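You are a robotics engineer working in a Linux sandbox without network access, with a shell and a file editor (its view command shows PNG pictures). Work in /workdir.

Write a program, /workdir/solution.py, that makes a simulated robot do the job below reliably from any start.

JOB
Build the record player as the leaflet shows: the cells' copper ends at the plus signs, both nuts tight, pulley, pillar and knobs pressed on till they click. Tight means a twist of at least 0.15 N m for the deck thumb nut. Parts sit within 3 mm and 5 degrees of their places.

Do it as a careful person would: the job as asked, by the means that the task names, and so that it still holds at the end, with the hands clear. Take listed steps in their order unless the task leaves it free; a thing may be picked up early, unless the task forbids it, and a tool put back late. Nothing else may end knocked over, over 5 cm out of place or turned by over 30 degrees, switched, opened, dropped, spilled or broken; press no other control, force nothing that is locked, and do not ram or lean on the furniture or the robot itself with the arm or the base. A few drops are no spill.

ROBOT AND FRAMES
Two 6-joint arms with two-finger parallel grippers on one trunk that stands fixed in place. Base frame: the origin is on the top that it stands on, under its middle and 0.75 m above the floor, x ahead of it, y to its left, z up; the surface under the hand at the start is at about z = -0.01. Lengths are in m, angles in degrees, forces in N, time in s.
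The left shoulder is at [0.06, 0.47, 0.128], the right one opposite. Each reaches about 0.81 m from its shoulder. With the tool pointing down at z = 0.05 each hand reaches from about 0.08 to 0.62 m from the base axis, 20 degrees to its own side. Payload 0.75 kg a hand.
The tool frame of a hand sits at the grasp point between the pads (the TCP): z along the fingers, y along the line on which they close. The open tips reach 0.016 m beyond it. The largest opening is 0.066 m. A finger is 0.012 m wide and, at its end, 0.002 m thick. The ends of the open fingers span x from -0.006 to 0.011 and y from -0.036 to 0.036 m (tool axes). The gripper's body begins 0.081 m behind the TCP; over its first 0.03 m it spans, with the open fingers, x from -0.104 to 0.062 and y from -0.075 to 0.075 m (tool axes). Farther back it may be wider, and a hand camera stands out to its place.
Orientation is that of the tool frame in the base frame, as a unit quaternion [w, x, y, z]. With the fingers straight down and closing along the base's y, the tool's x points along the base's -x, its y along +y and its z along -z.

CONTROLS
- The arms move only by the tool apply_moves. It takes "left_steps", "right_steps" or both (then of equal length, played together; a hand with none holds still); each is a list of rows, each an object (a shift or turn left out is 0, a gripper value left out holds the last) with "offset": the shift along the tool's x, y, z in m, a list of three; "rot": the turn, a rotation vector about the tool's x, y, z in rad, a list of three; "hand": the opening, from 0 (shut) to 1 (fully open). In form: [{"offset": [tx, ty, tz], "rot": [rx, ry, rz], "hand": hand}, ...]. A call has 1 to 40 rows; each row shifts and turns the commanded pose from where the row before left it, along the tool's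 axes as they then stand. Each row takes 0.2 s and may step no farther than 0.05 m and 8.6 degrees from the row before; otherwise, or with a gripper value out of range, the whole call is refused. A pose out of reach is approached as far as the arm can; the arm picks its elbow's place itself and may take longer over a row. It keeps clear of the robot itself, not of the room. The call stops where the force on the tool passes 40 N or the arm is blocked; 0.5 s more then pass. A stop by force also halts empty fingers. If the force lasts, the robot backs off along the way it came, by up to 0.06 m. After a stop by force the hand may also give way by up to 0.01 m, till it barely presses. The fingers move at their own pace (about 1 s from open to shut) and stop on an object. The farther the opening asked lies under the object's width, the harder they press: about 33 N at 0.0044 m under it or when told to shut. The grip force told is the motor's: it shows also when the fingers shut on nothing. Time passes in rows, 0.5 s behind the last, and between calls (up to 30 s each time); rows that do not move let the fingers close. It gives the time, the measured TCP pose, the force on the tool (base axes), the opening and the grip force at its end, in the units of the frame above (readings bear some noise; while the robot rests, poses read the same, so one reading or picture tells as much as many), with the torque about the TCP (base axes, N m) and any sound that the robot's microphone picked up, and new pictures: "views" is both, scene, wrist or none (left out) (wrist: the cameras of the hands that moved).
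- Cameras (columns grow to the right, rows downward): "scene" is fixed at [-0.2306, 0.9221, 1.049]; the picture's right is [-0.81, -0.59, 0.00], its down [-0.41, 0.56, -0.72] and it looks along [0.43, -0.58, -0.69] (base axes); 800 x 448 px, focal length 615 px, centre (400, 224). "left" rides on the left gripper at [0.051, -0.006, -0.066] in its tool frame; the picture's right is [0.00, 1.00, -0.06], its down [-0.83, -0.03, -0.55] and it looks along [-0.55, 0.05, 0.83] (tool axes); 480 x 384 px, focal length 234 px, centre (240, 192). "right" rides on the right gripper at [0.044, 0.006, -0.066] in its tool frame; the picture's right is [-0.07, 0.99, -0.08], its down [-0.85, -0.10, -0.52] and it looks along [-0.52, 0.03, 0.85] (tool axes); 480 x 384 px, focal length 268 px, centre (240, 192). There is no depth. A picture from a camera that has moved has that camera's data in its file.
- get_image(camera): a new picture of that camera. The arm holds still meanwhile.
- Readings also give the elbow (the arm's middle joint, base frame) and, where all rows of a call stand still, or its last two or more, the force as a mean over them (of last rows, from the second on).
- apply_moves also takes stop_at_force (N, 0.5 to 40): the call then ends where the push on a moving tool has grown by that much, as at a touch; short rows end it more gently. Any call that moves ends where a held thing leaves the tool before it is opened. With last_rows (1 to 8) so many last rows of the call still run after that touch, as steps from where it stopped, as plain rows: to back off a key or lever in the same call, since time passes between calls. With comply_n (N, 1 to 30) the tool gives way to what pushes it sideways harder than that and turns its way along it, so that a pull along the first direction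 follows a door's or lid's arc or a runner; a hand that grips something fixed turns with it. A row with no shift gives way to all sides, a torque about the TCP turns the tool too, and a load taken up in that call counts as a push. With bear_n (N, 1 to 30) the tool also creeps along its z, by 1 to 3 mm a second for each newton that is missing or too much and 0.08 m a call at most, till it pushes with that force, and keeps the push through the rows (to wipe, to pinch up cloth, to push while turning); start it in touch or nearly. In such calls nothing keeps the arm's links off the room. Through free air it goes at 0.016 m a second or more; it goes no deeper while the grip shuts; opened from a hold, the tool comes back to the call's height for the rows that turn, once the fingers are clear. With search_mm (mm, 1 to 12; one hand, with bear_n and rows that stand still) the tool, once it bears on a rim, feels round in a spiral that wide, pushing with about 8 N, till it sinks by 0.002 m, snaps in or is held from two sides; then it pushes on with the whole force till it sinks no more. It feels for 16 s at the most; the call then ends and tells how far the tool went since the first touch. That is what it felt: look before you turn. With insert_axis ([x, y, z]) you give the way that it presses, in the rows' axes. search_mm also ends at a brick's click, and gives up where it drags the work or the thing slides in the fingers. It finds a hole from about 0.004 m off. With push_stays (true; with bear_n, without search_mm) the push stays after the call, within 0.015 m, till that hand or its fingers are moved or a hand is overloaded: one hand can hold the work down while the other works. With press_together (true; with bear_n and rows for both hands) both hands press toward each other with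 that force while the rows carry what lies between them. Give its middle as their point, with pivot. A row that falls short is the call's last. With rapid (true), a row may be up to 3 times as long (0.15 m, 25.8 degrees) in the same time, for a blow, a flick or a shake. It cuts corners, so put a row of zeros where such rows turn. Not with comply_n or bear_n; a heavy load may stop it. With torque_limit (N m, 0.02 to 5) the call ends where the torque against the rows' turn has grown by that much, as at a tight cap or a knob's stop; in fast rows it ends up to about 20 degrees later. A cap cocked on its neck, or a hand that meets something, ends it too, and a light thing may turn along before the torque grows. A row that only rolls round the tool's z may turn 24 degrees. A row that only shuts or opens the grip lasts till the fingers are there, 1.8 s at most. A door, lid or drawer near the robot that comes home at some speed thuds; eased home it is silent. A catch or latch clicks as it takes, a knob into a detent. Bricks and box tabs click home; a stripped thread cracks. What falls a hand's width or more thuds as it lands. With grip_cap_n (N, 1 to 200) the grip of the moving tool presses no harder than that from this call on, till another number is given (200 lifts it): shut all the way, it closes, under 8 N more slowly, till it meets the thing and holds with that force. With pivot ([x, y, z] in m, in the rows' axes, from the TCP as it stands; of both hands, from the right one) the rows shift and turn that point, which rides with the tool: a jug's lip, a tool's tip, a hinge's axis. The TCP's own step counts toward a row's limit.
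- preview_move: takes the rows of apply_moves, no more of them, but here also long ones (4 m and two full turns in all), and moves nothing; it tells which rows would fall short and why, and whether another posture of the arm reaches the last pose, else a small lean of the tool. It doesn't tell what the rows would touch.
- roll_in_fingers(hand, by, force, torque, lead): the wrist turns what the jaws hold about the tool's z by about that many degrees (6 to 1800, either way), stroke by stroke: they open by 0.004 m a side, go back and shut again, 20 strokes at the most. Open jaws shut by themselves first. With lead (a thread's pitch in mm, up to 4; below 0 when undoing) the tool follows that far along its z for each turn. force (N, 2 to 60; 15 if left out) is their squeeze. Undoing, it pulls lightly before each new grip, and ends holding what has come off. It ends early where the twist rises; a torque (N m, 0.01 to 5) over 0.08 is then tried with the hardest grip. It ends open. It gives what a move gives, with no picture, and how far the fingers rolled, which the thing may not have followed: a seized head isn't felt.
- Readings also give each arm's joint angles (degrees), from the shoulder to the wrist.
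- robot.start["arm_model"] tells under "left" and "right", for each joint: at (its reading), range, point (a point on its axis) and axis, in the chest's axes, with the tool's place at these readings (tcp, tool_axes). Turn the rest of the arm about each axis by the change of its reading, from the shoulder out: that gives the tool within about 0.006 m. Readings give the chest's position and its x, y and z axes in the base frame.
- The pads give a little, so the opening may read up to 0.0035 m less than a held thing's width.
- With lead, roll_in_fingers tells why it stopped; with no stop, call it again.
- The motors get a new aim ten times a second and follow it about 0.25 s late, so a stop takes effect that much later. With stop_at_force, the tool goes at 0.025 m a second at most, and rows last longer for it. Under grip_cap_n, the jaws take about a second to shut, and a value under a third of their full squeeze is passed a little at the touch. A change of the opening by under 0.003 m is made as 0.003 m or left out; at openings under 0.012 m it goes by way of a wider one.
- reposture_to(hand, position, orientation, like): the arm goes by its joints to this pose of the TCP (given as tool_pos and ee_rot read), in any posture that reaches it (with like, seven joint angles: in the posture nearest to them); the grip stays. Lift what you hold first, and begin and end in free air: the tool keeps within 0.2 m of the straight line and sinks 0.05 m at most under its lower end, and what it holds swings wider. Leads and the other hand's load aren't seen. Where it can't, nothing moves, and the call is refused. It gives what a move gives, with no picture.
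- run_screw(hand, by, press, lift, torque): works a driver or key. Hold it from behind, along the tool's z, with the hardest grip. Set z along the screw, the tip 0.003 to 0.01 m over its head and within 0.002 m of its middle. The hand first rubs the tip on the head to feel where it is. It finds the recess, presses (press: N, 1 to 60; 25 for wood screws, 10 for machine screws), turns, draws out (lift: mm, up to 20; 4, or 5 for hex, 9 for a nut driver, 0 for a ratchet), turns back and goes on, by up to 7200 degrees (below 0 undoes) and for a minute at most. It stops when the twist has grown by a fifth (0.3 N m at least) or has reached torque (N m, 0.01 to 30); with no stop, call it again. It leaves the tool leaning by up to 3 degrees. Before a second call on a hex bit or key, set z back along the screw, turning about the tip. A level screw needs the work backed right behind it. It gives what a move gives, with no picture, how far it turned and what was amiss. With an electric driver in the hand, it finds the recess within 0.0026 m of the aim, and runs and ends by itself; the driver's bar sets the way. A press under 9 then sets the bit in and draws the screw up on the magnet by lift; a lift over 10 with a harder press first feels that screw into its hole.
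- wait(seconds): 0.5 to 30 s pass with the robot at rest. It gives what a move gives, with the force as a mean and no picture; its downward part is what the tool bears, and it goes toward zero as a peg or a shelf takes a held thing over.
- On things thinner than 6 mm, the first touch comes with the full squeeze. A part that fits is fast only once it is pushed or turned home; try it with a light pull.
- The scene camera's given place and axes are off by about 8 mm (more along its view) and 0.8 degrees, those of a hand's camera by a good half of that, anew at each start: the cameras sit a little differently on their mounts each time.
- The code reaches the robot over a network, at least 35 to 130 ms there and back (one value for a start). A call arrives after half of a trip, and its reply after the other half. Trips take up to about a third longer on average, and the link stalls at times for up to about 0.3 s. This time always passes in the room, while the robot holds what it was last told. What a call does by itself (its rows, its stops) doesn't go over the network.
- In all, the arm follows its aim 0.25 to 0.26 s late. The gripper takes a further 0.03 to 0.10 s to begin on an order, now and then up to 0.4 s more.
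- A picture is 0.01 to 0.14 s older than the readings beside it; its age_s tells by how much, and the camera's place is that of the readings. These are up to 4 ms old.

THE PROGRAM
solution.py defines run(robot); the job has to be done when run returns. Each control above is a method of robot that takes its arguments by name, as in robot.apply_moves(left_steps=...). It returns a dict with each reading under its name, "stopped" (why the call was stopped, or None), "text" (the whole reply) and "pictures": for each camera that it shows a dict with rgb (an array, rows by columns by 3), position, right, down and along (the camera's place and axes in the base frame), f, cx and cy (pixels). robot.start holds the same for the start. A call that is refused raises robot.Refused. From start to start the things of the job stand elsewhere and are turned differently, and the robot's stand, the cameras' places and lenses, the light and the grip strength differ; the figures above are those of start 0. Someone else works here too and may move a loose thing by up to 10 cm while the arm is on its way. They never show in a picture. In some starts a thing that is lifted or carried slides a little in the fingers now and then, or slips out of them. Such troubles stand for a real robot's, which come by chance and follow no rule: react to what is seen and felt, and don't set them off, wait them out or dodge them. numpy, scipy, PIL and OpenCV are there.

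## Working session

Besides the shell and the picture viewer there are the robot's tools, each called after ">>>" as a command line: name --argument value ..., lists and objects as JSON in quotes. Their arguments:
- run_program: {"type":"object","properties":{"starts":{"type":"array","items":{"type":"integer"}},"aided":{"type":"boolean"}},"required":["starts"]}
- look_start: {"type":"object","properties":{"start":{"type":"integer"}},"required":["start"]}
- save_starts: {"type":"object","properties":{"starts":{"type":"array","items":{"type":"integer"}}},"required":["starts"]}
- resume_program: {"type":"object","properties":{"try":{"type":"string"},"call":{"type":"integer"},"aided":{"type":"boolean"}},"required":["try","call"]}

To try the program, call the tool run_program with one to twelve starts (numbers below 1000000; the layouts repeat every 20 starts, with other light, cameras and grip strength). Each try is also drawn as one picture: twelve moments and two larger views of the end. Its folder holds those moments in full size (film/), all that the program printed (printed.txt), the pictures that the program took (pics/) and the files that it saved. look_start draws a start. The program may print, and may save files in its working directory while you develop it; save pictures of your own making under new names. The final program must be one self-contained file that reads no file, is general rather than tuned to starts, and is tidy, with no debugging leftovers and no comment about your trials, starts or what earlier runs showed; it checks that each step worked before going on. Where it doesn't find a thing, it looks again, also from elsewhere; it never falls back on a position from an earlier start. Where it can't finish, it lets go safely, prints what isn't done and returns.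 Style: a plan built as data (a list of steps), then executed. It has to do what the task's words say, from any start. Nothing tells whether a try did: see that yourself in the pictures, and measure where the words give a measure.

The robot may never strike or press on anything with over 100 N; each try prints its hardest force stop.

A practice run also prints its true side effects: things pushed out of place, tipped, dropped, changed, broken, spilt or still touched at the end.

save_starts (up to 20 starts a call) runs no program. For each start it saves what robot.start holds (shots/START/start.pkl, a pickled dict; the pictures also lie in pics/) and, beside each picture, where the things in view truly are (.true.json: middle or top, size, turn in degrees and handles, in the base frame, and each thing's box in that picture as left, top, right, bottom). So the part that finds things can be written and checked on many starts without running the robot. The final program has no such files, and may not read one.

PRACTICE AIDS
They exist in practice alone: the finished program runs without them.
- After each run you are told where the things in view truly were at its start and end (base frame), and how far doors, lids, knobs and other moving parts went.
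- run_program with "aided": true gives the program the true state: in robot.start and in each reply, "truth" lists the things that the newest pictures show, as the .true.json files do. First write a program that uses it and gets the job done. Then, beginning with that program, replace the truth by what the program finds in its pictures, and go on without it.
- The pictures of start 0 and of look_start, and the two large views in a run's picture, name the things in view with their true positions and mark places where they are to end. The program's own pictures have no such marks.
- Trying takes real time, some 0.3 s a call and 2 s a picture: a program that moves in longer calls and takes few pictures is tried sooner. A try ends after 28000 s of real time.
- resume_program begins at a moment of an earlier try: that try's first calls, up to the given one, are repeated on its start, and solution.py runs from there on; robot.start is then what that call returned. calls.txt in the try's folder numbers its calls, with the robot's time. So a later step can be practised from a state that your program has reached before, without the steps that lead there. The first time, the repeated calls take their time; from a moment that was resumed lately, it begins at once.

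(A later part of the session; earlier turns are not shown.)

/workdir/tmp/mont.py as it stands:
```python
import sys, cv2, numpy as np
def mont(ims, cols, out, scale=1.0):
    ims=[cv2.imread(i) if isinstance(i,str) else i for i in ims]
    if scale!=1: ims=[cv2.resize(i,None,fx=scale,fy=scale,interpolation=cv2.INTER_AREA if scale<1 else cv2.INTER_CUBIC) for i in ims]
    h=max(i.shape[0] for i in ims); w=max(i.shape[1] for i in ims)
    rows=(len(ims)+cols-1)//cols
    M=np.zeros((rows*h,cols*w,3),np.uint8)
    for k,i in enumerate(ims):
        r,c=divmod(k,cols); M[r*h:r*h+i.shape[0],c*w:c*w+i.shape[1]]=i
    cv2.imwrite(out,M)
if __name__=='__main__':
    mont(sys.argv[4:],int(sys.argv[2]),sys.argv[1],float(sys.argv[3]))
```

```bash
cd /workdir && cat src/58_scene.py src/30_vision.py
```

```text
# ---------------------------------------------------------------------------
# The scene: what is known of the workplace
# ---------------------------------------------------------------------------

CROSS = np.c_[SQUARE, np.zeros(4)]
LEAST_SCORE = 0.27
OUTLINES = {CASE: (137, 97, RIM), DECK: (140, 100, 0), BOARD: (*BOARD_HALF, 0)}     # half sizes and height


def find_plate(kind, views, height, scales):
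    """The case, deck or board by its outline, which lies at this height; and its scale."""
    *half, top = OUTLINES[kind]
    found = []
    for (outline, scale), yaw in itertools.product(rectangles(views, height, half, scales, 2), (0, np.pi)):
        where = outline @ pose(-top * scale * MM * EZ, turn(yaw * EZ))
        near = nearest_views(views, apply(where, kind.build(Shape(scale)).edges[::10, :3]), 12)
        for reaches in ((10, 6), (5, 3), (3, 2)):
            fit = fit_shape(kind.build(Shape(scale)), near, where, trusting(where, 0.01, (0.01, 0.01, 0.05)), reaches,
                            slack=0.5 * MM)
            where, scale = fit.pose, scale * (1 + np.clip(fit.stretch, -0.03, 0.03) * (len(scales) > 1))
        found.append((fit.support, where, scale))
    support, where, scale = max(found, key=lambda option: option[0])
    if support < 0.33:
        raise Trouble(f"the {kind.name} was not found")
    return Thing(kind, kind.build(Shape(scale)), where), scale


def find_leaflet(points, case):
    """The leaflet's easel as a box behind the plane that holds most of the points above the case's height."""
    points = points[(points[:, 2] > case.pose[2, 3] + 0.07) & (norm(points - case.middle) < 0.5)]
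    if len(points) < 50:
        raise Trouble("the leaflet was not found")
    a, b, c = points[np.random.default_rng(0).integers(len(points), size=(3, 400))]
    normals = unit(np.cross(b - a, c - a))
    on_plane = (abs(points @ normals.T - dot(normals, a)) < 4 * MM) & (norm(normals) > 0.5)
    points = points[on_plane[:, on_plane.sum(0).argmax()]]
    normal = np.linalg.svd(points - points.mean(0), full_matrices=False)[2][2]
    normal *= np.sign(normal @ (case.middle - points[0]))
    across = unit(np.cross(EZ, normal))
    where = pose(points.mean(0), np.transpose([across, np.cross(normal, across), normal]))
    low, high = np.percentile(apply(inverse(where), points)[:, 0] / MM, (1, 99)) + (-40, 40)
    return Thing(None, Shape().solid(((low + high) / 2, 50, -100), ((high - low) / 2, 300, 100)), where)


def robot_body(arms):
    shape = Shape().solid((0, 0, 50), (52, 52, 60), is_round=True).solid((-15, 0, 400), (40, 40, 400), is_round=True)
    for x, y, _ in (arm.chain.shoulder / MM for arm in arms):
        shape.solid((x - 48, y, 5), (150, 102, 13)).solid((x, y, 120), (68, 68, 120), is_round=True)
    return Thing(None, shape, np.eye(4))


class Scene:
    """Built from a survey of the workplace, which also calibrates the arms."""

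    def __init__(self, arms, views):
        calibration = Calibration(arms, views)
        calibration.on_features()
        self.case, scale = find_plate(CASE, views, 0.05, (0.92, 0.96, 1.0, 1.04))
        foot = self.case.pose[2, 3]
        self.deck = find_plate(DECK, views, foot + 12 * MM, (scale,))[0]
        self.board = find_plate(BOARD, views, foot, (scale,))[0]
        plates = self.case, self.deck, self.board
        for reach in (5, 3, 2, 2):
            scale *= 1 + calibration.on_things(plates, reach)
            for plate in plates:
                plate.shape = plate.kind.build(Shape(scale))
        self.unit = scale * MM
        self.shapes = {kind: kind.build(Shape(scale, max(2.0, kind.mark[3] / 20))) for kind in KINDS}
        self.table = self.board.pose[2, 3] - BOARD_THICKNESS * self.unit
        self.fixtures = [self.board, find_leaflet(calibration.points(), self.case), robot_body(arms)]
        self.parts, self.built = [self.case, self.deck], [self.case]
        points = (GRID + self.ground(GRID)[..., None] * EZ)[::3, ::3].reshape(-1, 3)
        self.palette = Palette(views, points[abs(points[:, 2] - self.board.pose[2, 3]) < MM], points)
        self.clutter = abs(level_edges(views, self.ground(GRID)))

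    @property
    def plate(self):
        """What shows best where the player stands."""
        return self.deck if self.deck in self.built else self.case

    def move(self, thing, where):
        """Give a thing a new pose; all that is built goes with its plate."""
        change = where @ np.linalg.inv(thing.pose)
        for part in self.built if thing is self.plate else [thing]:
            part.pose = change @ part.pose

    def ground(self, points):
        """The height of what lies under these points."""
        height = np.full(np.shape(points)[:-1], self.table)
        for thing, half, top in ((self.board, BOARD_HALF, 0), (self.case, (132, 92), FLOOR), (self.deck, (140, 100), 0)):
            inside = (abs(apply(inverse(thing.pose), points)[..., :2]) < np.multiply(half, self.unit)).all(-1)
            height = np.where(inside, np.maximum(height, thing.pose[2, 3] + top * self.unit), height)
        return height

    def floors(self, place, others):
        """The heights at which a part may rest at this place: on the ground, or on one of the large things."""
        floors = self.ground(place + CROSS * 8 * MM)
        below = place - np.outer(np.arange(0, 50, 2), MM * EZ)
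        raised = any(other.kind in (CASE, DECK, PLATTER) and other.distance(below).min() < 0 for other in others)
        return np.r_[floors, floors.max() + raised * np.array([5, 10, 15]) * self.unit]

    def all_but(self, part):
        return [other for other in self.parts if other is not part]

    def around(self, point, *apart_from):
        """The things that may hide something at this point."""
        return [part for part in self.parts if part not in apart_from and part.distance(point[None])[0] < 0.05]

    def candidates(self, kind, views, allowed, count):
        """Scored poses at which the views may show a part of this kind."""
        found = []
        for place in likely_places(kind, self.unit / MM, views, self.palette, self.ground(GRID), allowed, count):
            others = self.around(place)
            clear = [view for view in views if not any(other.hides([place], view.pose[:3, 3])[0] for other in others)]
            near = nearest_views(clear, place + CROSS * kind.mark[3] * MM, 5)
            if near:
                floors = self.floors(place, others)
                found.append(recognise(kind, self.shapes[kind], near, self.palette, place, floors, others))
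        return found

    def discover(self, wanted, views, near=(0, 0, 0), within=np.inf):
        """Add to the parts those of the wanted kinds that the views show; returns them."""
        points = GRID + (self.ground(GRID)[..., None] + 10 * MM) * EZ
        allowed = norm((GRID - near)[..., :2]) < within
        for thing in self.fixtures + self.parts:
            allowed &= thing.kind is PLATTER or thing.distance(points) > 0
        options = [(score, Thing(kind, self.shapes[kind], where)) for kind in dict.fromkeys(wanted) for score, where in
                   self.candidates(kind, views, allowed, 3 + 2 * sum(other.paint == kind.paint for other in wanted))]
        wanted, found = list(wanted), []
        for score, thing in sorted(options, key=lambda option: -option[0]):
            skin = apply(thing.pose, thing.shape.skin[:, :3])
            apart = all(np.mean(part.distance(skin) < -1.5 * MM) < 0.08 and part.distance(thing.middle[None])[0] > 0
                        for part in self.parts if {part.kind, thing.kind} != {PILLAR, STAND})
            if score > LEAST_SCORE and thing.kind in wanted and apart:
                wanted.remove(thing.kind)
                found.append(thing)
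                self.parts.append(thing)
        return found

    def measure(self, part, views, expected=()):
        """Refine the pose of a part from close views; tells whether it is still there."""
        others = self.around(part.middle, part)
        if part.kind in OUTLINES:
            spin = np.radians([0.02, 0.02, 2] if part in self.built else 1.5)
            fit = max((fit_shape(part.shape, views, where, trusting(where, 3 * MM, spin), (12, 8, 5, 3, 2), others,
                                 0.5 * MM) for where in (part.pose, *expected)), key=lambda fit: fit.support)
            score, where = 0.7 * fit.support, fit.pose
        else:
            mark = apply(part.pose, np.multiply(part.kind.mark[:3], self.unit))
            score, where = recognise(part.kind, part.shape, views, self.palette, mark, self.floors(mark, others),
                                     others, [part.pose, *expected])
            if part.kind is KNOB:
                where = bore_at_foot(part.shape, views, where)
        if score > LEAST_SCORE:
            self.move(part, where)
        return score > LEAST_SCORE

    def sight(self, thing, views):
        """Correct the pose of something built, as one hand sees it from close by; tells whether it shows."""
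        arm, (height, tilt) = views[0].arm, (1.5, 0.02) if thing is self.plate else (0.2, 0.2)
        others = [other for other in self.around(arm.tool[:3, 3] - 0.03 * EZ) + self.built
                  if other not in (thing, arm.held)]
        if arm.held:
            others.append(Thing(None, arm.held.shape, views[0].tool @ arm.grip))
        trust = trusting(thing.pose, np.multiply((1.5, 1.5, height), MM), np.radians([tilt, tilt, 0.3]))
        fit = fit_shape(thing.shape, views, thing.pose, trust, (7, 5, 3, 2), set(others), 0.3 * MM * (len(views) > 1))
        if fit.support > 0.25:
            self.move(thing, fit.pose)
        return fit.support > 0.25

    def find_again(self, part, views, near=(0, 0, 0), within=np.inf):
        """Give a part that has moved its new pose; tells whether the views show it."""
        known = self.parts
        self.parts = [other for other in known if other is not part]
        try:
            if part.kind in OUTLINES:
                height = part.pose[2, 3] + OUTLINES[part.kind][2] * self.unit
                found = find_plate(part.kind, views, height, (self.unit / MM,))[:1]
            else:
                found = self.discover([part.kind], views, near, within)
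        except Trouble:
            found = []
        self.parts = known
        if found:
            self.move(part, found[0].pose)
        return bool(found)

    def clearance(self, tools, spheres, things):
        """The least gap between spheres that ride with each tool pose and the fixtures or these things."""
        centres = spheres[:, :3] @ np.swapaxes(tools[:, :3, :3], 1, 2) + tools[:, None, :3, 3]
        gap = centres[..., 2] - self.table
        for thing in self.fixtures + things:
            gap = np.minimum(gap, thing.distance(centres))
        return gap - spheres[:, 3]
# ---------------------------------------------------------------------------
# Pictures, and fitting shapes to their edges
# ---------------------------------------------------------------------------

OPPONENT = np.array([[1 / 3, 1 / 3, 1 / 3], [0.8, -0.8, 0], [0.35, 0.35, -0.7]], np.float32)


class View:
    """One picture with its camera's pose; `free` marks the pixels that the robot itself does not cover."""

    def __init__(self, rgb, focal, centre, camera_pose):
        self.rgb = np.ascontiguousarray(rgb, np.uint8)
        self.focal, self.centre, self.pose = focal, np.array(centre) - 0.5, camera_pose
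        self.free = np.ones(self.rgb.shape[:2], np.uint8)

    def seen_from(self, frame):
        """The same picture with its camera's pose given in another frame."""
        other = copy.copy(self)
        other.pose = inverse(frame) @ self.pose
        return other

    @lru_cache(12)
    def slopes(self):
        """Colour gradients along columns and rows, and the contrast that counts as a clear edge at each pixel."""
        colour = cv2.GaussianBlur(cv2.transform(self.rgb.astype(np.float32), OPPONENT), (0, 0), 0.7)
        clear = 1.2 + 0.02 * cv2.GaussianBlur(colour[..., 0], (0, 0), 2.0)
        return cv2.Scharr(colour, -1, 1, 0) / 32, cv2.Scharr(colour, -1, 0, 1) / 32, clear

    @lru_cache(6)
    def edge_field(self):
        """The edges, widened a little, as vectors of twice their normal's direction."""
        by_column, by_row, clear = self.slopes()
        doubled = ((by_column + 1j * by_row) ** 2).sum(-1)
        return ndimage.gaussian_filter(doubled / (abs(doubled) + 1.5 * clear ** 2), 0.7)

    def project(self, points):
        local = (points - self.pose[:3, 3]) @ self.pose[:3, :3]
        return local[..., :2] / np.maximum(local[..., 2:], 1e-4) * self.focal + self.centre

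    def rays(self, pixels):
        flat = (np.asarray(pixels) - self.centre) / self.focal
        return unit(np.concatenate([flat, np.ones_like(flat[..., :1])], -1)) @ self.pose[:3, :3].T

    def shows(self, points):
        return lookup(self.free, self.project(points)) > 0


def lookup(image, pixels):
    """The image's values at the nearest pixels; zero outside it."""
    column, row = np.moveaxis(np.rint(np.clip(pixels, -1, 9999)).astype(np.int32), -1, 0)
    height, width = image.shape[:2]
    inside = (column >= 0) & (column < width) & (row >= 0) & (row < height)
    values = image[np.where(inside, row, 0), np.where(inside, column, 0)]
    return values * inside.reshape(inside.shape + (1,) * (image.ndim - 2))


def sample(image, pixels):
    return cv2.remap(image, pixels.astype(np.float32), None, cv2.INTER_CUBIC, borderMode=cv2.BORDER_REPLICATE)


def unhidden(view, shape, where, points, wanted, others):
    """The numbers of those wanted points of a placed shape that nothing hides from the view."""
    eye = apply(inverse(where), view.pose[:3, 3])
    index = np.flatnonzero(wanted & view.shows(apply(where, points)))
    index = index[~shape.hides(points[index], eye)]
    for other in others:
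        index = index[~other.hides(apply(where, points[index]), view.pose[:3, 3])]
    return index


def visible_outline(view, shape, where, others=(), reach=2.0):
    """The edge points of a placed shape that the view can show: index, point, image normal and weight."""
    eye = apply(inverse(where), view.pose[:3, 3])
    points, insets, tangents, weight = shape.outline(eye, (reach + 1.5) / view.focal)
    index = unhidden(view, shape, where, points, weight > 0, others)
    points = (points + insets)[index]
    step = view.project(apply(where, points + 1e-5 * tangents[index])) - view.project(apply(where, points))
    return index, points, unit(np.c_[step[:, 1], -step[:, 0]]), weight[index]


def find_edges(view, pixels, normals, reach):
    """Along each normal, the offset of the likeliest edge and how clear it is (0 to 1)."""
    offsets = np.arange(-int(2 * reach) - 1, int(2 * reach) + 2) / 2
    line = pixels[:, None] + offsets[:, None] * normals[:, None]
    side = np.c_[-normals[:, 1], normals[:, 0]][:, None]
    by_column, by_row, clear = view.slopes()
    by_column, by_row = (sum(sample(g, line + k * side) for k in (-1.2, 0, 1.2)) / 3 for g in (by_column, by_row))
    nx, ny = normals[:, None, :1], normals[:, None, 1:]
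    across, along = norm(by_column * nx + by_row * ny), norm(by_row * nx - by_column * ny)
    strength = np.maximum(across - along, 0) / sample(clear, line)
    before, here, after = across[:, :-2], across[:, 1:-1], across[:, 2:]
    strength = (strength * lookup(view.free, line))[:, 1:-1] * (here >= before) * (here > after)
    found = offsets[1:-1] + 0.25 * (before - after) / np.minimum(before - 2 * here + after, -1e-6)
    appeal = strength / (strength + 2.5) * np.exp(-(offsets[1:-1] / reach) ** 2)
    best = np.arange(len(pixels)), appeal.argmax(1)
    return np.clip(found[best], -reach - 1, reach + 1), strength[best] ** 2 / (strength[best] ** 2 + 0.5)


@dataclass
class Fit:
    pose: np.ndarray
    information: np.ndarray
    support: float      # share of the expected outline that the pictures confirm
    seen: float         # how many outline points were in view
    stretch: float = 0.0        # by what share the shape looks larger than it is modelled


def fit_shape(shape, views, start, trust, reaches=(5, 3, 2, 1.5), others=(), slack=0.0, expected=None):
    """Refine a shape's pose on image edges.

    `trust` is the information matrix of the expected pose, for twists in the shape's frame;
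    `slack` is how far each camera may stand off its given place.
    """
    where = start
    expected = start if expected is None else expected
    for reach in reaches:
        terms = []
        for view in views:
            _, points, normals, weight = visible_outline(view, shape, where, others, reach)
            if len(points) < 4:
                continue
            offset, clear = find_edges(view, view.project(apply(where, points)), normals, reach)
            into = inverse(view.pose) @ where
            local = apply(into, points)
            pull = np.c_[normals, -dot(normals, local[:, :2]) / local[:, 2]] * view.focal / local[:, 2:]
            pull = pull @ into[:3, :3]
            play = normals * slack * view.focal / local[:, 2:]
            terms.append((np.c_[pull, np.cross(points, pull)], play, offset, clear, weight, dot(pull, points)))
        if not terms:
            return Fit(where, np.zeros((6, 6)), 0.0, 0.0)
        offset, clear, weight, growth = (np.concatenate([term[i] for term in terms]) for i in (2, 3, 4, 5))
        jacobian = np.c_[np.vstack([term[0] for term in terms]), block_diag(*(term[1] for term in terms))]
        prior = block_diag(trust, np.eye(2 * len(terms)))
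        drift = np.r_[to_twist(inverse(where) @ expected), np.zeros(2 * len(terms))]
        miss = offset
        for width in np.array([0.7, 0.45, 0.3, 0.3]) * reach:
            share = weight * clear / (1 + (miss / width) ** 2) ** 2 / (0.4 * reach) ** 2
            normal = jacobian.T @ (jacobian * share[:, None])
            step = np.linalg.solve(normal + prior, jacobian.T @ (share * offset) + prior @ drift)
            miss = offset - jacobian @ step
        where = where @ from_twist(step)
    support = np.sum(weight * clear * np.exp(-(miss / 0.9) ** 2)) / np.sum(weight)
    growth -= jacobian @ np.linalg.solve(normal + prior, jacobian.T @ (share * growth))
    return Fit(where, normal[:6, :6], support, np.sum(weight), share * growth @ miss / (share * growth @ growth + 1))


def trusting(where, shift, spin, axes=None):
    """Information matrix for a pose known to within these shifts and spins, given along some axes."""
    into = (np.eye(3) if axes is None else axes).T @ where[:3, :3]
    return block_diag(*(into.T @ np.diag(np.ones(3) / np.square(spread)) @ into for spread in (shift, spin)))
```

```bash
cd /workdir && sed -n '/STEP 13/,$p' runs/021_start7/out.txt | grep -v "^      [cn]" | cut -c1-170 | head -120; cat dev/show.py
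```

```text
STEP 13 tone arm on the pillar and in its rest call 782 t 1459.8 real 2125
  measure tone arm  0.55 moved [0.3 0.2 -0.8] tilt 0 pic 170
    follow [-0.3 -1.4 0.2] 0.48 pic 171
  picked right lean 21 off [-0.4 -0.1 -0.5] w 15.1/16.8 32N
    grip moved [0.1 -0.0 0.0] [0.0 0.2 0.1] pic 172
    sight deck 0.75 [-0.4 -0.4 0.1]
    grip moved [0.1 0.0 0.1] [0.1 0.2 0.2] pic 173
    sight deck 0.64 [-0.3 0.2 0.1]
  IN pecks 8 at [1.7 0.4 -13.3] lean 23
  bore 7.0  went 1.4 left 2.8 F 10
    sight deck 0.65 [0.7 0.2 -0.1]
  measure tone arm  0.34 moved [-2.6 5.0 0.3] tilt 90 pic 175
    follow [0.2 0.1 0.3] 0.37 pic 176
  picked left lean 31 off [-0.4 -0.0 -1.0] w 5.5/5.6 32N
  put down at [108.0 -86.5 -4.2] tilt 25
    grip moved [0.6 0.1 -0.1] [0.1 -0.1 0.2] pic 177
  measure tone arm  0.57 moved [-1.1 -1.6 -0.2] tilt 90 pic 179
    follow [-0.0 -0.1 -0.6] 0.55 pic 180
  picked right lean 20 off [0.1 -0.0 -0.6] w 5.0/5.6 32N
  put down at [144.9 -150.5 -4.2] tilt 25
    grip moved [0.3 -0.5 -0.1] [0.2 -0.5 0.1] pic 181
  measure tone arm  0.56 moved [0.6 -1.6 -3.0] tilt 0 pic 183
    follow [0.0 -0.4 -0.1] 0.51 pic 184
  picked right lean 21 off [-0.1 -0.0 -0.4] w 15.6/16.8 32N
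    grip moved [-0.8 -0.1 0.0] [-0.0 0.0 -0.3] pic 185
    sight deck 0.72 [0.6 -0.4 0.2]
    grip moved [0.0 0.1 0.1] [0.0 -0.0 0.1] pic 186
    sight deck 0.75 [-0.4 -0.1 -0.5]
  IN pecks 4 at [-0.4 0.1 -7.4] lean 22
  bore 7.0  went 6.4 left 3.3 F 4
    sight deck 0.71 [-0.4 0.5 0.2]
  measure tone arm  0.59 moved [-112.8 -23.8 -2.1] tilt 0 pic 188
>> tone arm on the pillar and in its rest: the tone arm is not where it was; looking again
  measure deck  0.55 moved [0.2 0.1 -0.1] tilt 0 pic 191
    sight deck 0.70 [-0.1 -0.2 0.4]
  measure tone arm  0.53 moved [113.6 24.4 2.2] tilt 0 pic 193
  rise -0.8
  truth tone arm [106.9 15.3 76.2] tilt 0 yaw -78.0 case [0.43, 0.061] -79.0
>> Done: tone arm on the pillar and in its rest
STEP 14 counterweight on the tone arm call 979 t 1821.0 real 2643
  measure counterweight  0.66 moved [3.3 -1.8 -0.2] tilt 90 pic 195
    follow [-0.2 0.1 0.0] 0.82 pic 196
  picked right lean 21 off [-0.1 0.0 -1.4] w 14.6/16.8 32N
    grip moved [0.5 -0.2 0.1] [-0.1 -0.2 -0.2] pic 197
    sight deck 0.96 [0.1 -0.6 0.1]
    sight tone arm 0.54 [-0.6 0.3 -0.0]
    grip moved [-0.1 -0.1 0.1] [-0.0 -0.2 -0.1] pic 198
    sight deck 0.91 [0.5 0.4 -0.8]
    sight tone arm 0.43 [0.2 0.2 -0.0]
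  IN pecks 4 at [-30.9 32.2 15.5] lean 24
  bore 0  went 0.0 left -4.6 F 6
  measure counterweight  0.31 moved [-2.4 4.1 -32.1] tilt 90 pic 200
    follow [0.5 0.7 -0.1] 0.42 pic 201
>> counterweight on the tone arm: the fingers missed the counterweight; looking again
  measure deck  0.61 moved [-1.5 2.1 0.1] tilt 0 pic 203
    sight deck 0.77 [0.1 0.4 -0.2]
  measure counterweight  0.32 moved [-2.8 3.4 0.5] tilt 90 pic 205
>> counterweight on the tone arm: the counterweight is not where it was; looking again
  measure deck  0.52 moved [0.8 -0.5 0.5] tilt 0 pic 208
    sight deck 0.75 [0.0 -0.1 -0.3]
  measure counterweight  0.35 moved [0.1 -1.5 0.6] tilt 90 pic 210
>> counterweight on the tone arm: no hand can take the counterweight as needed; looking again
  measure deck  0.57 moved [-0.2 0.3 0.2] tilt 0 pic 212
    sight deck 0.76 [0.1 -0.2 -0.2]
  measure counterweight  0.39 moved [-1.5 -1.6 -0.8] tilt 90 pic 214
>> counterweight on the tone arm: no hand can take the counterweight as needed; looking again
  measure deck  0.56 moved [0.0 0.3 0.5] tilt 0 pic 216
    sight deck 0.76 [0.1 -0.2 -0.6]
  measure counterweight  0.32 moved [0.3 0.3 -0.4] tilt 90 pic 218
>> counterweight on the tone arm: no hand can take the counterweight as needed; looking again
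  measure deck  0.53 moved [-0.3 0.2 0.4] tilt 0 pic 220
    sight deck 0.78 [0.4 -0.1 -0.3]
  measure counterweight  0.34 moved [-0.6 -0.8 0.6] tilt 90 pic 222
>> counterweight on the tone arm: no hand can take the counterweight as needed; looking again
  measure deck  0.56 moved [-0.2 0.0 0.3] tilt 0 pic 224
    sight deck 0.77 [0.3 0.0 -0.4]
  measure counterweight  0.32 moved [1.3 1.0 -0.9] tilt 95 pic 226
>> counterweight on the tone arm: no hand can take the counterweight as needed; looking again
  measure deck  0.57 moved [-0.4 -0.2 0.2] tilt 0 pic 228
    sight deck 0.78 [0.4 0.0 -0.0]
  measure counterweight  0.37 moved [-0.5 -0.3 0.6] tilt 90 pic 230
>> counterweight on the tone arm: no hand can take the counterweight as needed; looking again
  measure deck  0.56 moved [-0.4 0.1 0.1] tilt 0 pic 232
    sight deck 0.77 [0.2 -0.1 -0.1]
  measure counterweight  0.37 moved [0.1 0.4 0.2] tilt 90 pic 234
>> counterweight on the tone arm: no hand can take the counterweight as needed; looking again
  measure deck  0.54 moved [-0.2 0.2 0.1] tilt 0 pic 236
    sight deck 0.78 [0.2 -0.2 -0.3]
  measure counterweight  0.33 moved [-0.2 0.1 -0.5] tilt 90 pic 238
>> counterweight on the tone arm: no hand can take the counterweight as needed; looking again
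  measure deck  0.56 moved [-0.1 0.3 0.1] tilt 0 pic 240
    sight deck 0.79 [0.1 -0.4 -0.3]
  measure counterweight  0.35 moved [0.2 0.0 -0.4] tilt 90 pic 242
>> counterweight on the tone arm: no hand can take the counterweight as needed; looking again
  measure deck  0.55 moved [-0.4 0.2 0.4] tilt 0 pic 244
    sight deck 0.77 [0.5 -0.1 -0.2]
  measure counterweight  0.36 moved [-0.4 -0.9 0.8] tilt 90 pic 246
>> counterweight on the tone arm: no hand can take the counterweight as needed; looking again
  measure deck  0.57 moved [-0.3 0.1 0.1] tilt 0 pic 248
    sight deck 0.78 [0.3 -0.1 -0.2]
  measure counterweight  0.36 moved [-0.2 -0.0 -0.0] tilt 90 pic 250
>> counterweight on the tone arm: the counterweight is not where it was; looking again
  measure deck  0.55 moved [0.1 0.3 0.3] tilt 0 pic 253
>> Gave up: the counterweight would not go home. Not done: counterweight on the tone arm
END 1147 t 2227.2 cpu 284
exec(open('/workdir/dev/core.py').read())
# usage: show.py cols size  run:pic[:kind] ...   (kind: crop on that part; "-" no overlay)
import functools
@functools.cache
def recs(r): return records(glob.glob(f'/workdir/runs/{r.split("/")[0]}_start{r.split("/")[1]}/views.pkl')[0])
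def draw(spec,size):
    r,n,*k=spec.split(':'); R=recs(r)[int(n)]; v=as_view(R); v.rgb=(255*(v.rgb/255)**.7).astype(np.uint8); k=k[0] if k else ''
    items=[(nm,KN[nm].build(Shape(R['unit']/MM)),p) for nm,p in R['parts'] or []]
    if R['held']: items.insert(0,(R['held'],KN[R['held']].build(Shape(R['unit']/MM)),R['tool']@R['grip']))
    items.sort(key=lambda i:(not i[0].startswith(k.strip('-') or '?'),norm(apply(i[2],i[1].middle)-R['tool'][:3,3])))
    it=[i[1:] for i in items]
    if k.strip('-'):
        im=overlay(v,it,size,pad=1.7,dots='-' not in k)
    else: im=overlay(v,it,k=size/384,dots='-' not in k)
    return cv2.putText(im,spec,(3,14),0,.45,(0,255,255))
if __name__=='__main__': mont([draw(s,int(sys.argv[2])) for s in sys.argv[3:]],int(sys.argv[1]),'/workdir/tmp/a.png')
```

```bash
cd /workdir && cat src/20_kit.py | sed -n 1,171p; cat dev/core.py
```

```text
# ---------------------------------------------------------------------------
# The kit at its nominal size (mm); the deck's axes are the case's when it is on
# ---------------------------------------------------------------------------

# Colours against the board's grey: log red/green, log blue/green and log brightness; means, then spreads.
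PAINTS = {
    "grey": ((0.0, 0.0, 0.0), (0.05, 0.05, 0.25)),
    "cream": ((0.06, -0.15, 0.55), (0.05, 0.06, 0.2)),
    "wood": ((0.43, -0.42, -0.1), (0.08, 0.12, 0.3)),
    "pine": ((0.29, -0.47, -0.3), (0.08, 0.1, 0.4)),
    "black": ((0.05, -0.06, -1.0), (0.06, 0.09, 0.4)),
    "dark": ((0.03, -0.03, -0.75), (0.05, 0.06, 0.3)),
    "steel": ((0.05, -0.06, 0.2), (0.06, 0.08, 0.45)),
    "brass": ((0.27, -0.85, -0.3), (0.08, 0.22, 0.35)),
    "copper": ((0.58, -0.62, -0.5), (0.12, 0.2, 0.35)),
    "brown": ((0.28, -0.18, -0.65), (0.09, 0.1, 0.35)),
    "red": ((0.82, -0.07, -0.35), (0.24, 0.13, 0.35)),
    "teal": ((-0.53, -0.02, -0.25), (0.14, 0.08, 0.35)),
    "blue": ((-0.1, 0.3, -0.8), (0.1, 0.14, 0.35)),
}

FLOOR, RIM, DECK_TOP, DECK_THICKNESS = 10, 45, 50.4, 4
BOARD_HALF, BOARD_THICKNESS = (430, 180), 12
STUDS = ((122, -82), (-122, 82))
HOLDERS = ((-60, 36), (-60, -36))
KNOB_SHAFTS = ((36, -80), (76, -80))
MOTOR_AXIS, SPEAKER_AXIS, PILLAR_AXIS, IDLER_AXIS, PLATTER_AXIS = (61.5, 65.8), (70, -20), (108, 55), (37.5, 65.8), (-35, 5)
ARM_REST, TUBE_HEIGHT = (108, -12.2), 9


def build_board(shape):
    shape.spacing = 15
    return shape.block((*np.negative(BOARD_HALF), -BOARD_THICKNESS), (*BOARD_HALF, 0), "grey")


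def build_case(shape):
    shape.spacing = 5
    shape.tray((0, 0), (140, 100), 8, 3.6, FLOOR, RIM, "wood").solid((0, 0, FLOOR / 2), (132, 92, FLOOR / 2))
    shape.spacing = 3
    for x, y in HOLDERS:
        shape.tray((x, y), (29.6, 16.9), 3.4, FLOOR, FLOOR, 20.3, "black")
        for sign, paint in ((42, "red"), (-42, "black")):
            shape.polygon([(x + sign + 9 * i, y + 9 * j, FLOOR) for i, j in SQUARE])
            for i, j in SQUARE:
                shape.patch((x + sign + 5.5 * i, y + 5.5 * j, FLOOR), (2, 2), paint, 0.6)
    for x, y in STUDS:
        shape.block((x - 10, y - 10, FLOOR), (x + 10, y + 10, RIM), "pine")
        shape.lathe([(3, RIM, "steel"), (3, 63, "steel"), (0, 63, None)], (x, y, 0), rounding=1)
    for axis, outer, inner, top in ((MOTOR_AXIS, 18.3, 15.5, 18), (SPEAKER_AXIS, 17.6, 14.2, 16)):
        shape.lathe([(outer + 5, FLOOR, None), (outer, FLOOR, "black"), (outer, top, "black"), (inner, top, "black"),
                     (inner, FLOOR, None), (0, FLOOR, None)], (*axis, 0), filled=False)
    return shape


def build_deck(shape):
    shape.spacing = 6
    shape.block((-140, -100, -DECK_THICKNESS), (140, 100, 0), "cream")
    shape.spacing = 2
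    for axis, radius in ((STUDS[0], 3.3), (STUDS[1], 3.3), (MOTOR_AXIS, 6.4), (PILLAR_AXIS, 4.9)):
        shape.circle((*axis, 0), radius)
    shape.lathe([(15, 0, None), (11.7, 0, "steel"), (11.7, 15.5, "steel"), (0, 15.5, None)], (*PLATTER_AXIS, 0),
                rounding=2)
    for axis, collar, top in ((IDLER_AXIS, 4.8, 14.4), (KNOB_SHAFTS[0], 2.9, 11.8), (KNOB_SHAFTS[1], 2.9, 11.8)):
        shape.lathe([(9, 0, None), (5.9, 0, "steel"), (5.9, collar, "steel"), (2.9, collar, "steel"),
                     (2.9, top, "steel"), (0, top, None)], (*axis, 0), rounding=0.5)
    x, y = ARM_REST
    shape.block((x - 7.5, y - 3.55, 0), (x + 7.5, y + 3.55, 20.8), "black")
    for side in (1, -1):
        shape.block((x + 4.5 * side, y - 3.55, 20.8), (x + 7.5 * side, y + 3.55, 29), "black")
    return shape


def build_tone_arm(shape):
    shape.lathe([(0, 0, "steel"), (9, 0, "steel"), (9, 18, "steel"), (0, 18, None)], rounding=0.5)
    shape.lathe([(3, -91, "steel"), (3, -8.5, None)], (0, 0, TUBE_HEIGHT), EY)
    shape.lathe([(4, 8.5, "steel"), (4, 16, "steel"), (2.9, 16, "steel"), (2.9, 34.4, "steel"), (0, 34.4, None)],
                (0, 0, TUBE_HEIGHT), EY, rounding=0.4)
    return shape.block((-7.5, -113.6, 1), (7.5, -91, 13.3), "red", rounding=0.6)


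def turned_from(*profile, rounding=0.6):
    return lambda shape: shape.lathe(profile, rounding=rounding)


def ring(radius, height, bore, paint):
    return turned_from((0, 0, None), (bore, 0, paint), (radius, 0, paint), (radius, height, paint),
                       (bore, height, None), (0, height, None))


@dataclass(frozen=True)
class Hold:
    """A portion of a part that the fingers can take across its axis."""
    middle: tuple
    width: float
    bite: float                 # how far the fingertips reach beyond the middle
    axis: tuple = (0, 0, 1)
    one_way: bool = False       # the fingers close along the portion's x only
    spare: bool = False         # good only for taking the part out of a tight spot


def around_or_by_ends(low, high, width, bite):
    middle = (0, 0, (low + high) / 2)
    return Hold(middle, width, bite), Hold(middle, high - low, 4, (1, 0, 0), one_way=True, spare=True)


@dataclass(frozen=True)
class Kind:
    name: str
    build: object
    holds: tuple = ()
    paint: str = None           # the colour that gives it away
    mark: tuple = None          # the middle and the radius of that colour
    tilts: tuple = (0,)         # the ways it may lie: turns about its y axis, in degrees
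    rests: tuple = (0,)         # the tilts at which it may be set down
    is_round: bool = True       # the same all round its z axis
    two_way: bool = False       # the same upside down
    rim: tuple = None           # the radius and the height of a circle that shows from above
    kilos: float = 0.0


BOARD = Kind("board", build_board)
CASE = Kind("case", build_case)
DECK = Kind("deck", build_deck, (Hold((*PLATTER_AXIS, 8), 23.4, 5.3, one_way=True),), is_round=False, kilos=0.2)
SPEAKER = Kind(
    "speaker",
    turned_from((0, 0, "steel"), (14, 0, "steel"), (14, 17, "steel"), (26, 17, "steel"), (26, 27, "steel"),
                (23, 27, "dark"), (23, 28, "dark"), (0, 28, None), rounding=1.0),
    (Hold((0, 0, 22), 52, 8),), "dark", (0, 0, 24, 20), (0, 25, 57, 180), (0, 57), rim=(25, 27), kilos=0.06)
MOTOR = Kind(
    "motor",
    turned_from((0, 0, "steel"), (14.8, 0, "steel"), (14.8, 11.2, "blue"), (14.8, 21, "steel"), (14.8, 30, "steel"),
                (5, 30, "steel"), (5, 44, "steel"), (2, 44, "steel"), (2, 53, "steel"), (0, 53, None), rounding=1.0),
    (Hold((0, 0, 21), 30, 7), Hold((0, 0, 21), 30, 3, spare=True)), "blue", (0, 0, 16, 24), (0, 25, 90), (0, 90),
    rim=(15, 30), kilos=0.06)
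CELL = Kind(
    "cell",
    turned_from((0, -25, "teal"), (12.8, -25, "teal"), (12.8, 9.2, "copper"), (12.8, 24, "copper"), (0, 24, None),
                rounding=1.2),
    around_or_by_ends(-25, 25, 26, 6), "teal", (0, 0, -8, 14), (70, 90, 110, 0, 180), (90,), kilos=0.06)
NUT = Kind("nut", ring(12.1, 12, 2.8, "brass"), around_or_by_ends(0, 12, 25, 3.5), "brass", (0, 0, 7, 12),
           (0, 28, 55, 90), (0, 25), two_way=True, rim=(12, 11))
PULLEY = Kind("pulley", ring(6.9, 12, 1.9, "brass"), around_or_by_ends(0, 12, 14, 3.5), "brass", (0, 0, 7, 7),
              (0, 40, 90), (0, 20, 90), two_way=True)
WEIGHT = Kind("counterweight", ring(8.85, 13.8, 3.05, "brass"), around_or_by_ends(0, 13.8, 18, 4.4), "brass",
              (0, 0, 7, 9), (0, 67, 90), (0, 90), two_way=True)
KNOB = Kind(
    "knob",
    turned_from((0, 0, None), (3, 0, "brown"), (10.8, 0, "brown"), (10.8, 16, "brown"), (0, 16, None), rounding=1.6),
    around_or_by_ends(0, 16, 22, 5.5), "brown", (0, 0, 9, 11), (0, 28, 55, 90, 180), (0, 90), rim=(10.5, 15))
IDLER = Kind(
    "idler",
    turned_from((0, 0, "red"), (15.9, 0, "red"), (15.9, 9, "red"), (11.2, 9, "steel"), (11.2, 9.8, "steel"),
                (2.7, 9.8, None), (0, 9.8, None), rounding=0.5),
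    (Hold((0, 0, 5), 32, 2.5),), "red", (0, 0, 7, 20), (0, 25, 90, 180), (0, 90))
PILLAR = Kind(
    "pillar",
    turned_from((0, 0, "steel"), (4.3, 0, "steel"), (4.3, 10, "dark"), (10.9, 10, "dark"), (10.9, 26, "dark"),
                (2.8, 26, "steel"), (2.8, 40, "steel"), (0, 40, None)),
    (Hold((0, 0, 18), 22, 5.3), Hold((0, 0, 18), 22, 2.2, spare=True)), "dark", (0, 0, 18, 11), (0, 75, 90, 105), (90,))
PLATTER = Kind(
    "platter",
    turned_from((0, 0, "steel"), (77.9, 0, "steel"), (77.9, 8.5, "steel"), (73.8, 8.5, "dark"), (73.8, 10, "dark"),
                (18.6, 10, "steel"), (18.6, 22, "steel"), (2.5, 22, "steel"), (2.5, 25, "steel"), (0, 25, None),
                rounding=1.2),
    (Hold((0, 0, 16), 38, 3.4),), "dark", (0, 0, 10, 75), (0, 8), rim=(76, 9), kilos=0.25)
TONE_ARM = Kind("tone arm", build_tone_arm,
                (Hold((0, 0, 9), 18, 6, one_way=True), Hold((0, -35, TUBE_HEIGHT), 6, 4, (0, 1, 0))),
                "red", (0, -102, 8, 10), (0, 90, -90), (0, 25, -25, 90), is_round=False)
STAND = Kind("pillar's stand", lambda shape: shape.block((-12, -12, 0), (12, 12, 12), "cream").circle((0, 0, 12), 5.5),
             (), "cream", (0, 0, 9, 13), is_round=False)
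KINDS = (SPEAKER, MOTOR, CELL, NUT, PULLEY, WEIGHT, KNOB, IDLER, PILLAR, PLATTER, TONE_ARM, STAND)
import glob,sys,pickle,json,time,os
sys.path[:0]=['/workdir/tmp']
from mont import mont
for f in sorted(glob.glob('/workdir/src/*.py')): exec(compile(open(f).read(),f,'exec'),globals())
np.set_printoptions(precision=2,suppress=True,linewidth=200)
def truth(st):
    seen={}
    for c in ['scene','left','right']:
        for t in json.load(open(f'/workdir/shots/{st%20}/pics/000_{c}.true.json'))['things']: seen[(t['name'],tuple(t['centre']))]=t
    return list(seen.values())
def overlay(view,items,size=None,k=2,flip=True,pad=1.25,others=(),dots=True):
    pts=[]
    for sh,T in items:
        i,p,n,w=visible_outline(view,sh,T,others); pts.append(view.project(apply(T,p)))
    H,W=view.rgb.shape[:2]
    if size and len(pts[0]):
        lo,hi=pts[0].min(0),pts[0].max(0); c=(lo+hi)/2; k=size/((hi-lo).max()*pad+6); out=(size,size)
    elif size: c=np.array([W-1,H-1])/2; k=size/W; out=(size,size)
    else: c=np.array([W-1,H-1])/2; out=(int(W*k),int(H*k))
    s=-k if flip else k; o=(np.array(out)-1)/2-s*c
    src=view.rgb[...,::-1].copy(); src[...,0]=np.where(view.free>0,src[...,0],src[...,0]//2+60)
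    im=cv2.warpAffine(src,np.array([[s,0,o[0]],[0,s,o[1]]]),out,flags=cv2.INTER_CUBIC)
    for P,col in zip(pts if dots else [],itertools.cycle([(0,255,0),(255,0,255),(255,255,0),(0,128,255)])):
        for u in P*s+o: cv2.circle(im,tuple((u*16).astype(int)),14,col,-1,cv2.LINE_AA,4)
    return im
class FakeRobot:
    def __init__(s,st): s.start=pickle.load(open(f'/workdir/shots/{st}/start.pkl','rb'))
def load_survey(st):
    rb=FakeRobot(st); arms={h:Arm(rb,h) for h in HANDS}; views=[]
    f=sorted(glob.glob(f'/workdir/runs/*_start{st}/survey.pkl'))[-1]
    for h,q,o,p,t in pickle.load(open(f,'rb')):
        a=arms[h]; a.joints,a.opening=q,o
        v=HandView(a,p); v.given=pose(p['position'],np.transpose([p['right'],p['down'],p['along']])); views.append(v)
    return rb,arms,views
def load_cal(st):
    rb,arms,views=load_survey(st); c,pts=pickle.load(open(f'/workdir/tmp/cal{st}.pkl','rb'))
    for h in HANDS: arms[h].zero_error,arms[h].mount=c[h]
    for v in views: v.place()
    return rb,arms,views,pts
def ortho(views,z,step=.0015,x=(.68,0),y=(.56,-.56),far=.45):
    g=np.stack(np.meshgrid(np.arange(*x,-step),np.arange(*y,-step),[z],indexing='ij'),-1)[:,:,0].astype(np.float32); S=[]
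    for v in views:
        u=v.project(g); im=sample(v.rgb,u).astype(np.float16); im[(lookup(v.free,u)==0)|(norm(g-v.pose[:3,3])>far)]=np.nan; S.append(im)
    S=np.sort(np.array(S),0); n=np.isfinite(S).sum(0)
    return np.nan_to_num(np.take_along_axis(S,(n//2)[None],0)[0]).astype(np.uint8)[...,::-1].copy()
NAMES={'record player case':CASE,'deck plate':DECK,'turntable motor':MOTOR,'small loudspeaker':SPEAKER,'baby cell':CELL,'idler wheel':IDLER,'turntable platter':PLATTER,'tone arm':TONE_ARM,'counterweight':WEIGHT,'deck thumb nut':NUT,'motor pulley':PULLEY,'tone arm pillar':PILLAR,'push-on control cap':KNOB}
def truth_map(T,case):
    c=[t for t in T if t['name']=='record player case'][0]
    return case@inverse(pose(np.r_[c['centre'][:2],c['foot_top_z'][0]],turn(EZ*c['yaw']*DEG)))
def records(f):
    out=[]
    with open(f,'rb') as h:
        while True:
            try: out.append(pickle.load(h))
            except EOFError: return out
def as_view(r):
    v=View(r['rgb'],r['f'],(240,192),r['pose']); v.free=r['free']; return v
KN={k.name:k for k in KINDS+(CASE,DECK)}
def misfits(views,plates):
    out=[]
    for v in views:
        o=[]
        for th in plates:
            i,p,n,w=visible_outline(v,th.shape,th.pose,[x for x in plates[:2] if x is not th],5)
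            if len(p)>8:
                off,cl=find_edges(v,v.project(apply(th.pose,p)),n,5); o.append((n,off,cl*w))
        x=np.zeros(2)
        if o:
            n,off,w=(np.concatenate(c) for c in zip(*o))
            for k in range(6):
                W=w/(1+((off-n@x)/1)**2)**2; x=np.linalg.solve(n.T@(n*W[:,None])+np.eye(2)*.3,n.T@(W*off))
        out.append(norm(x))
    return np.array(out)
```

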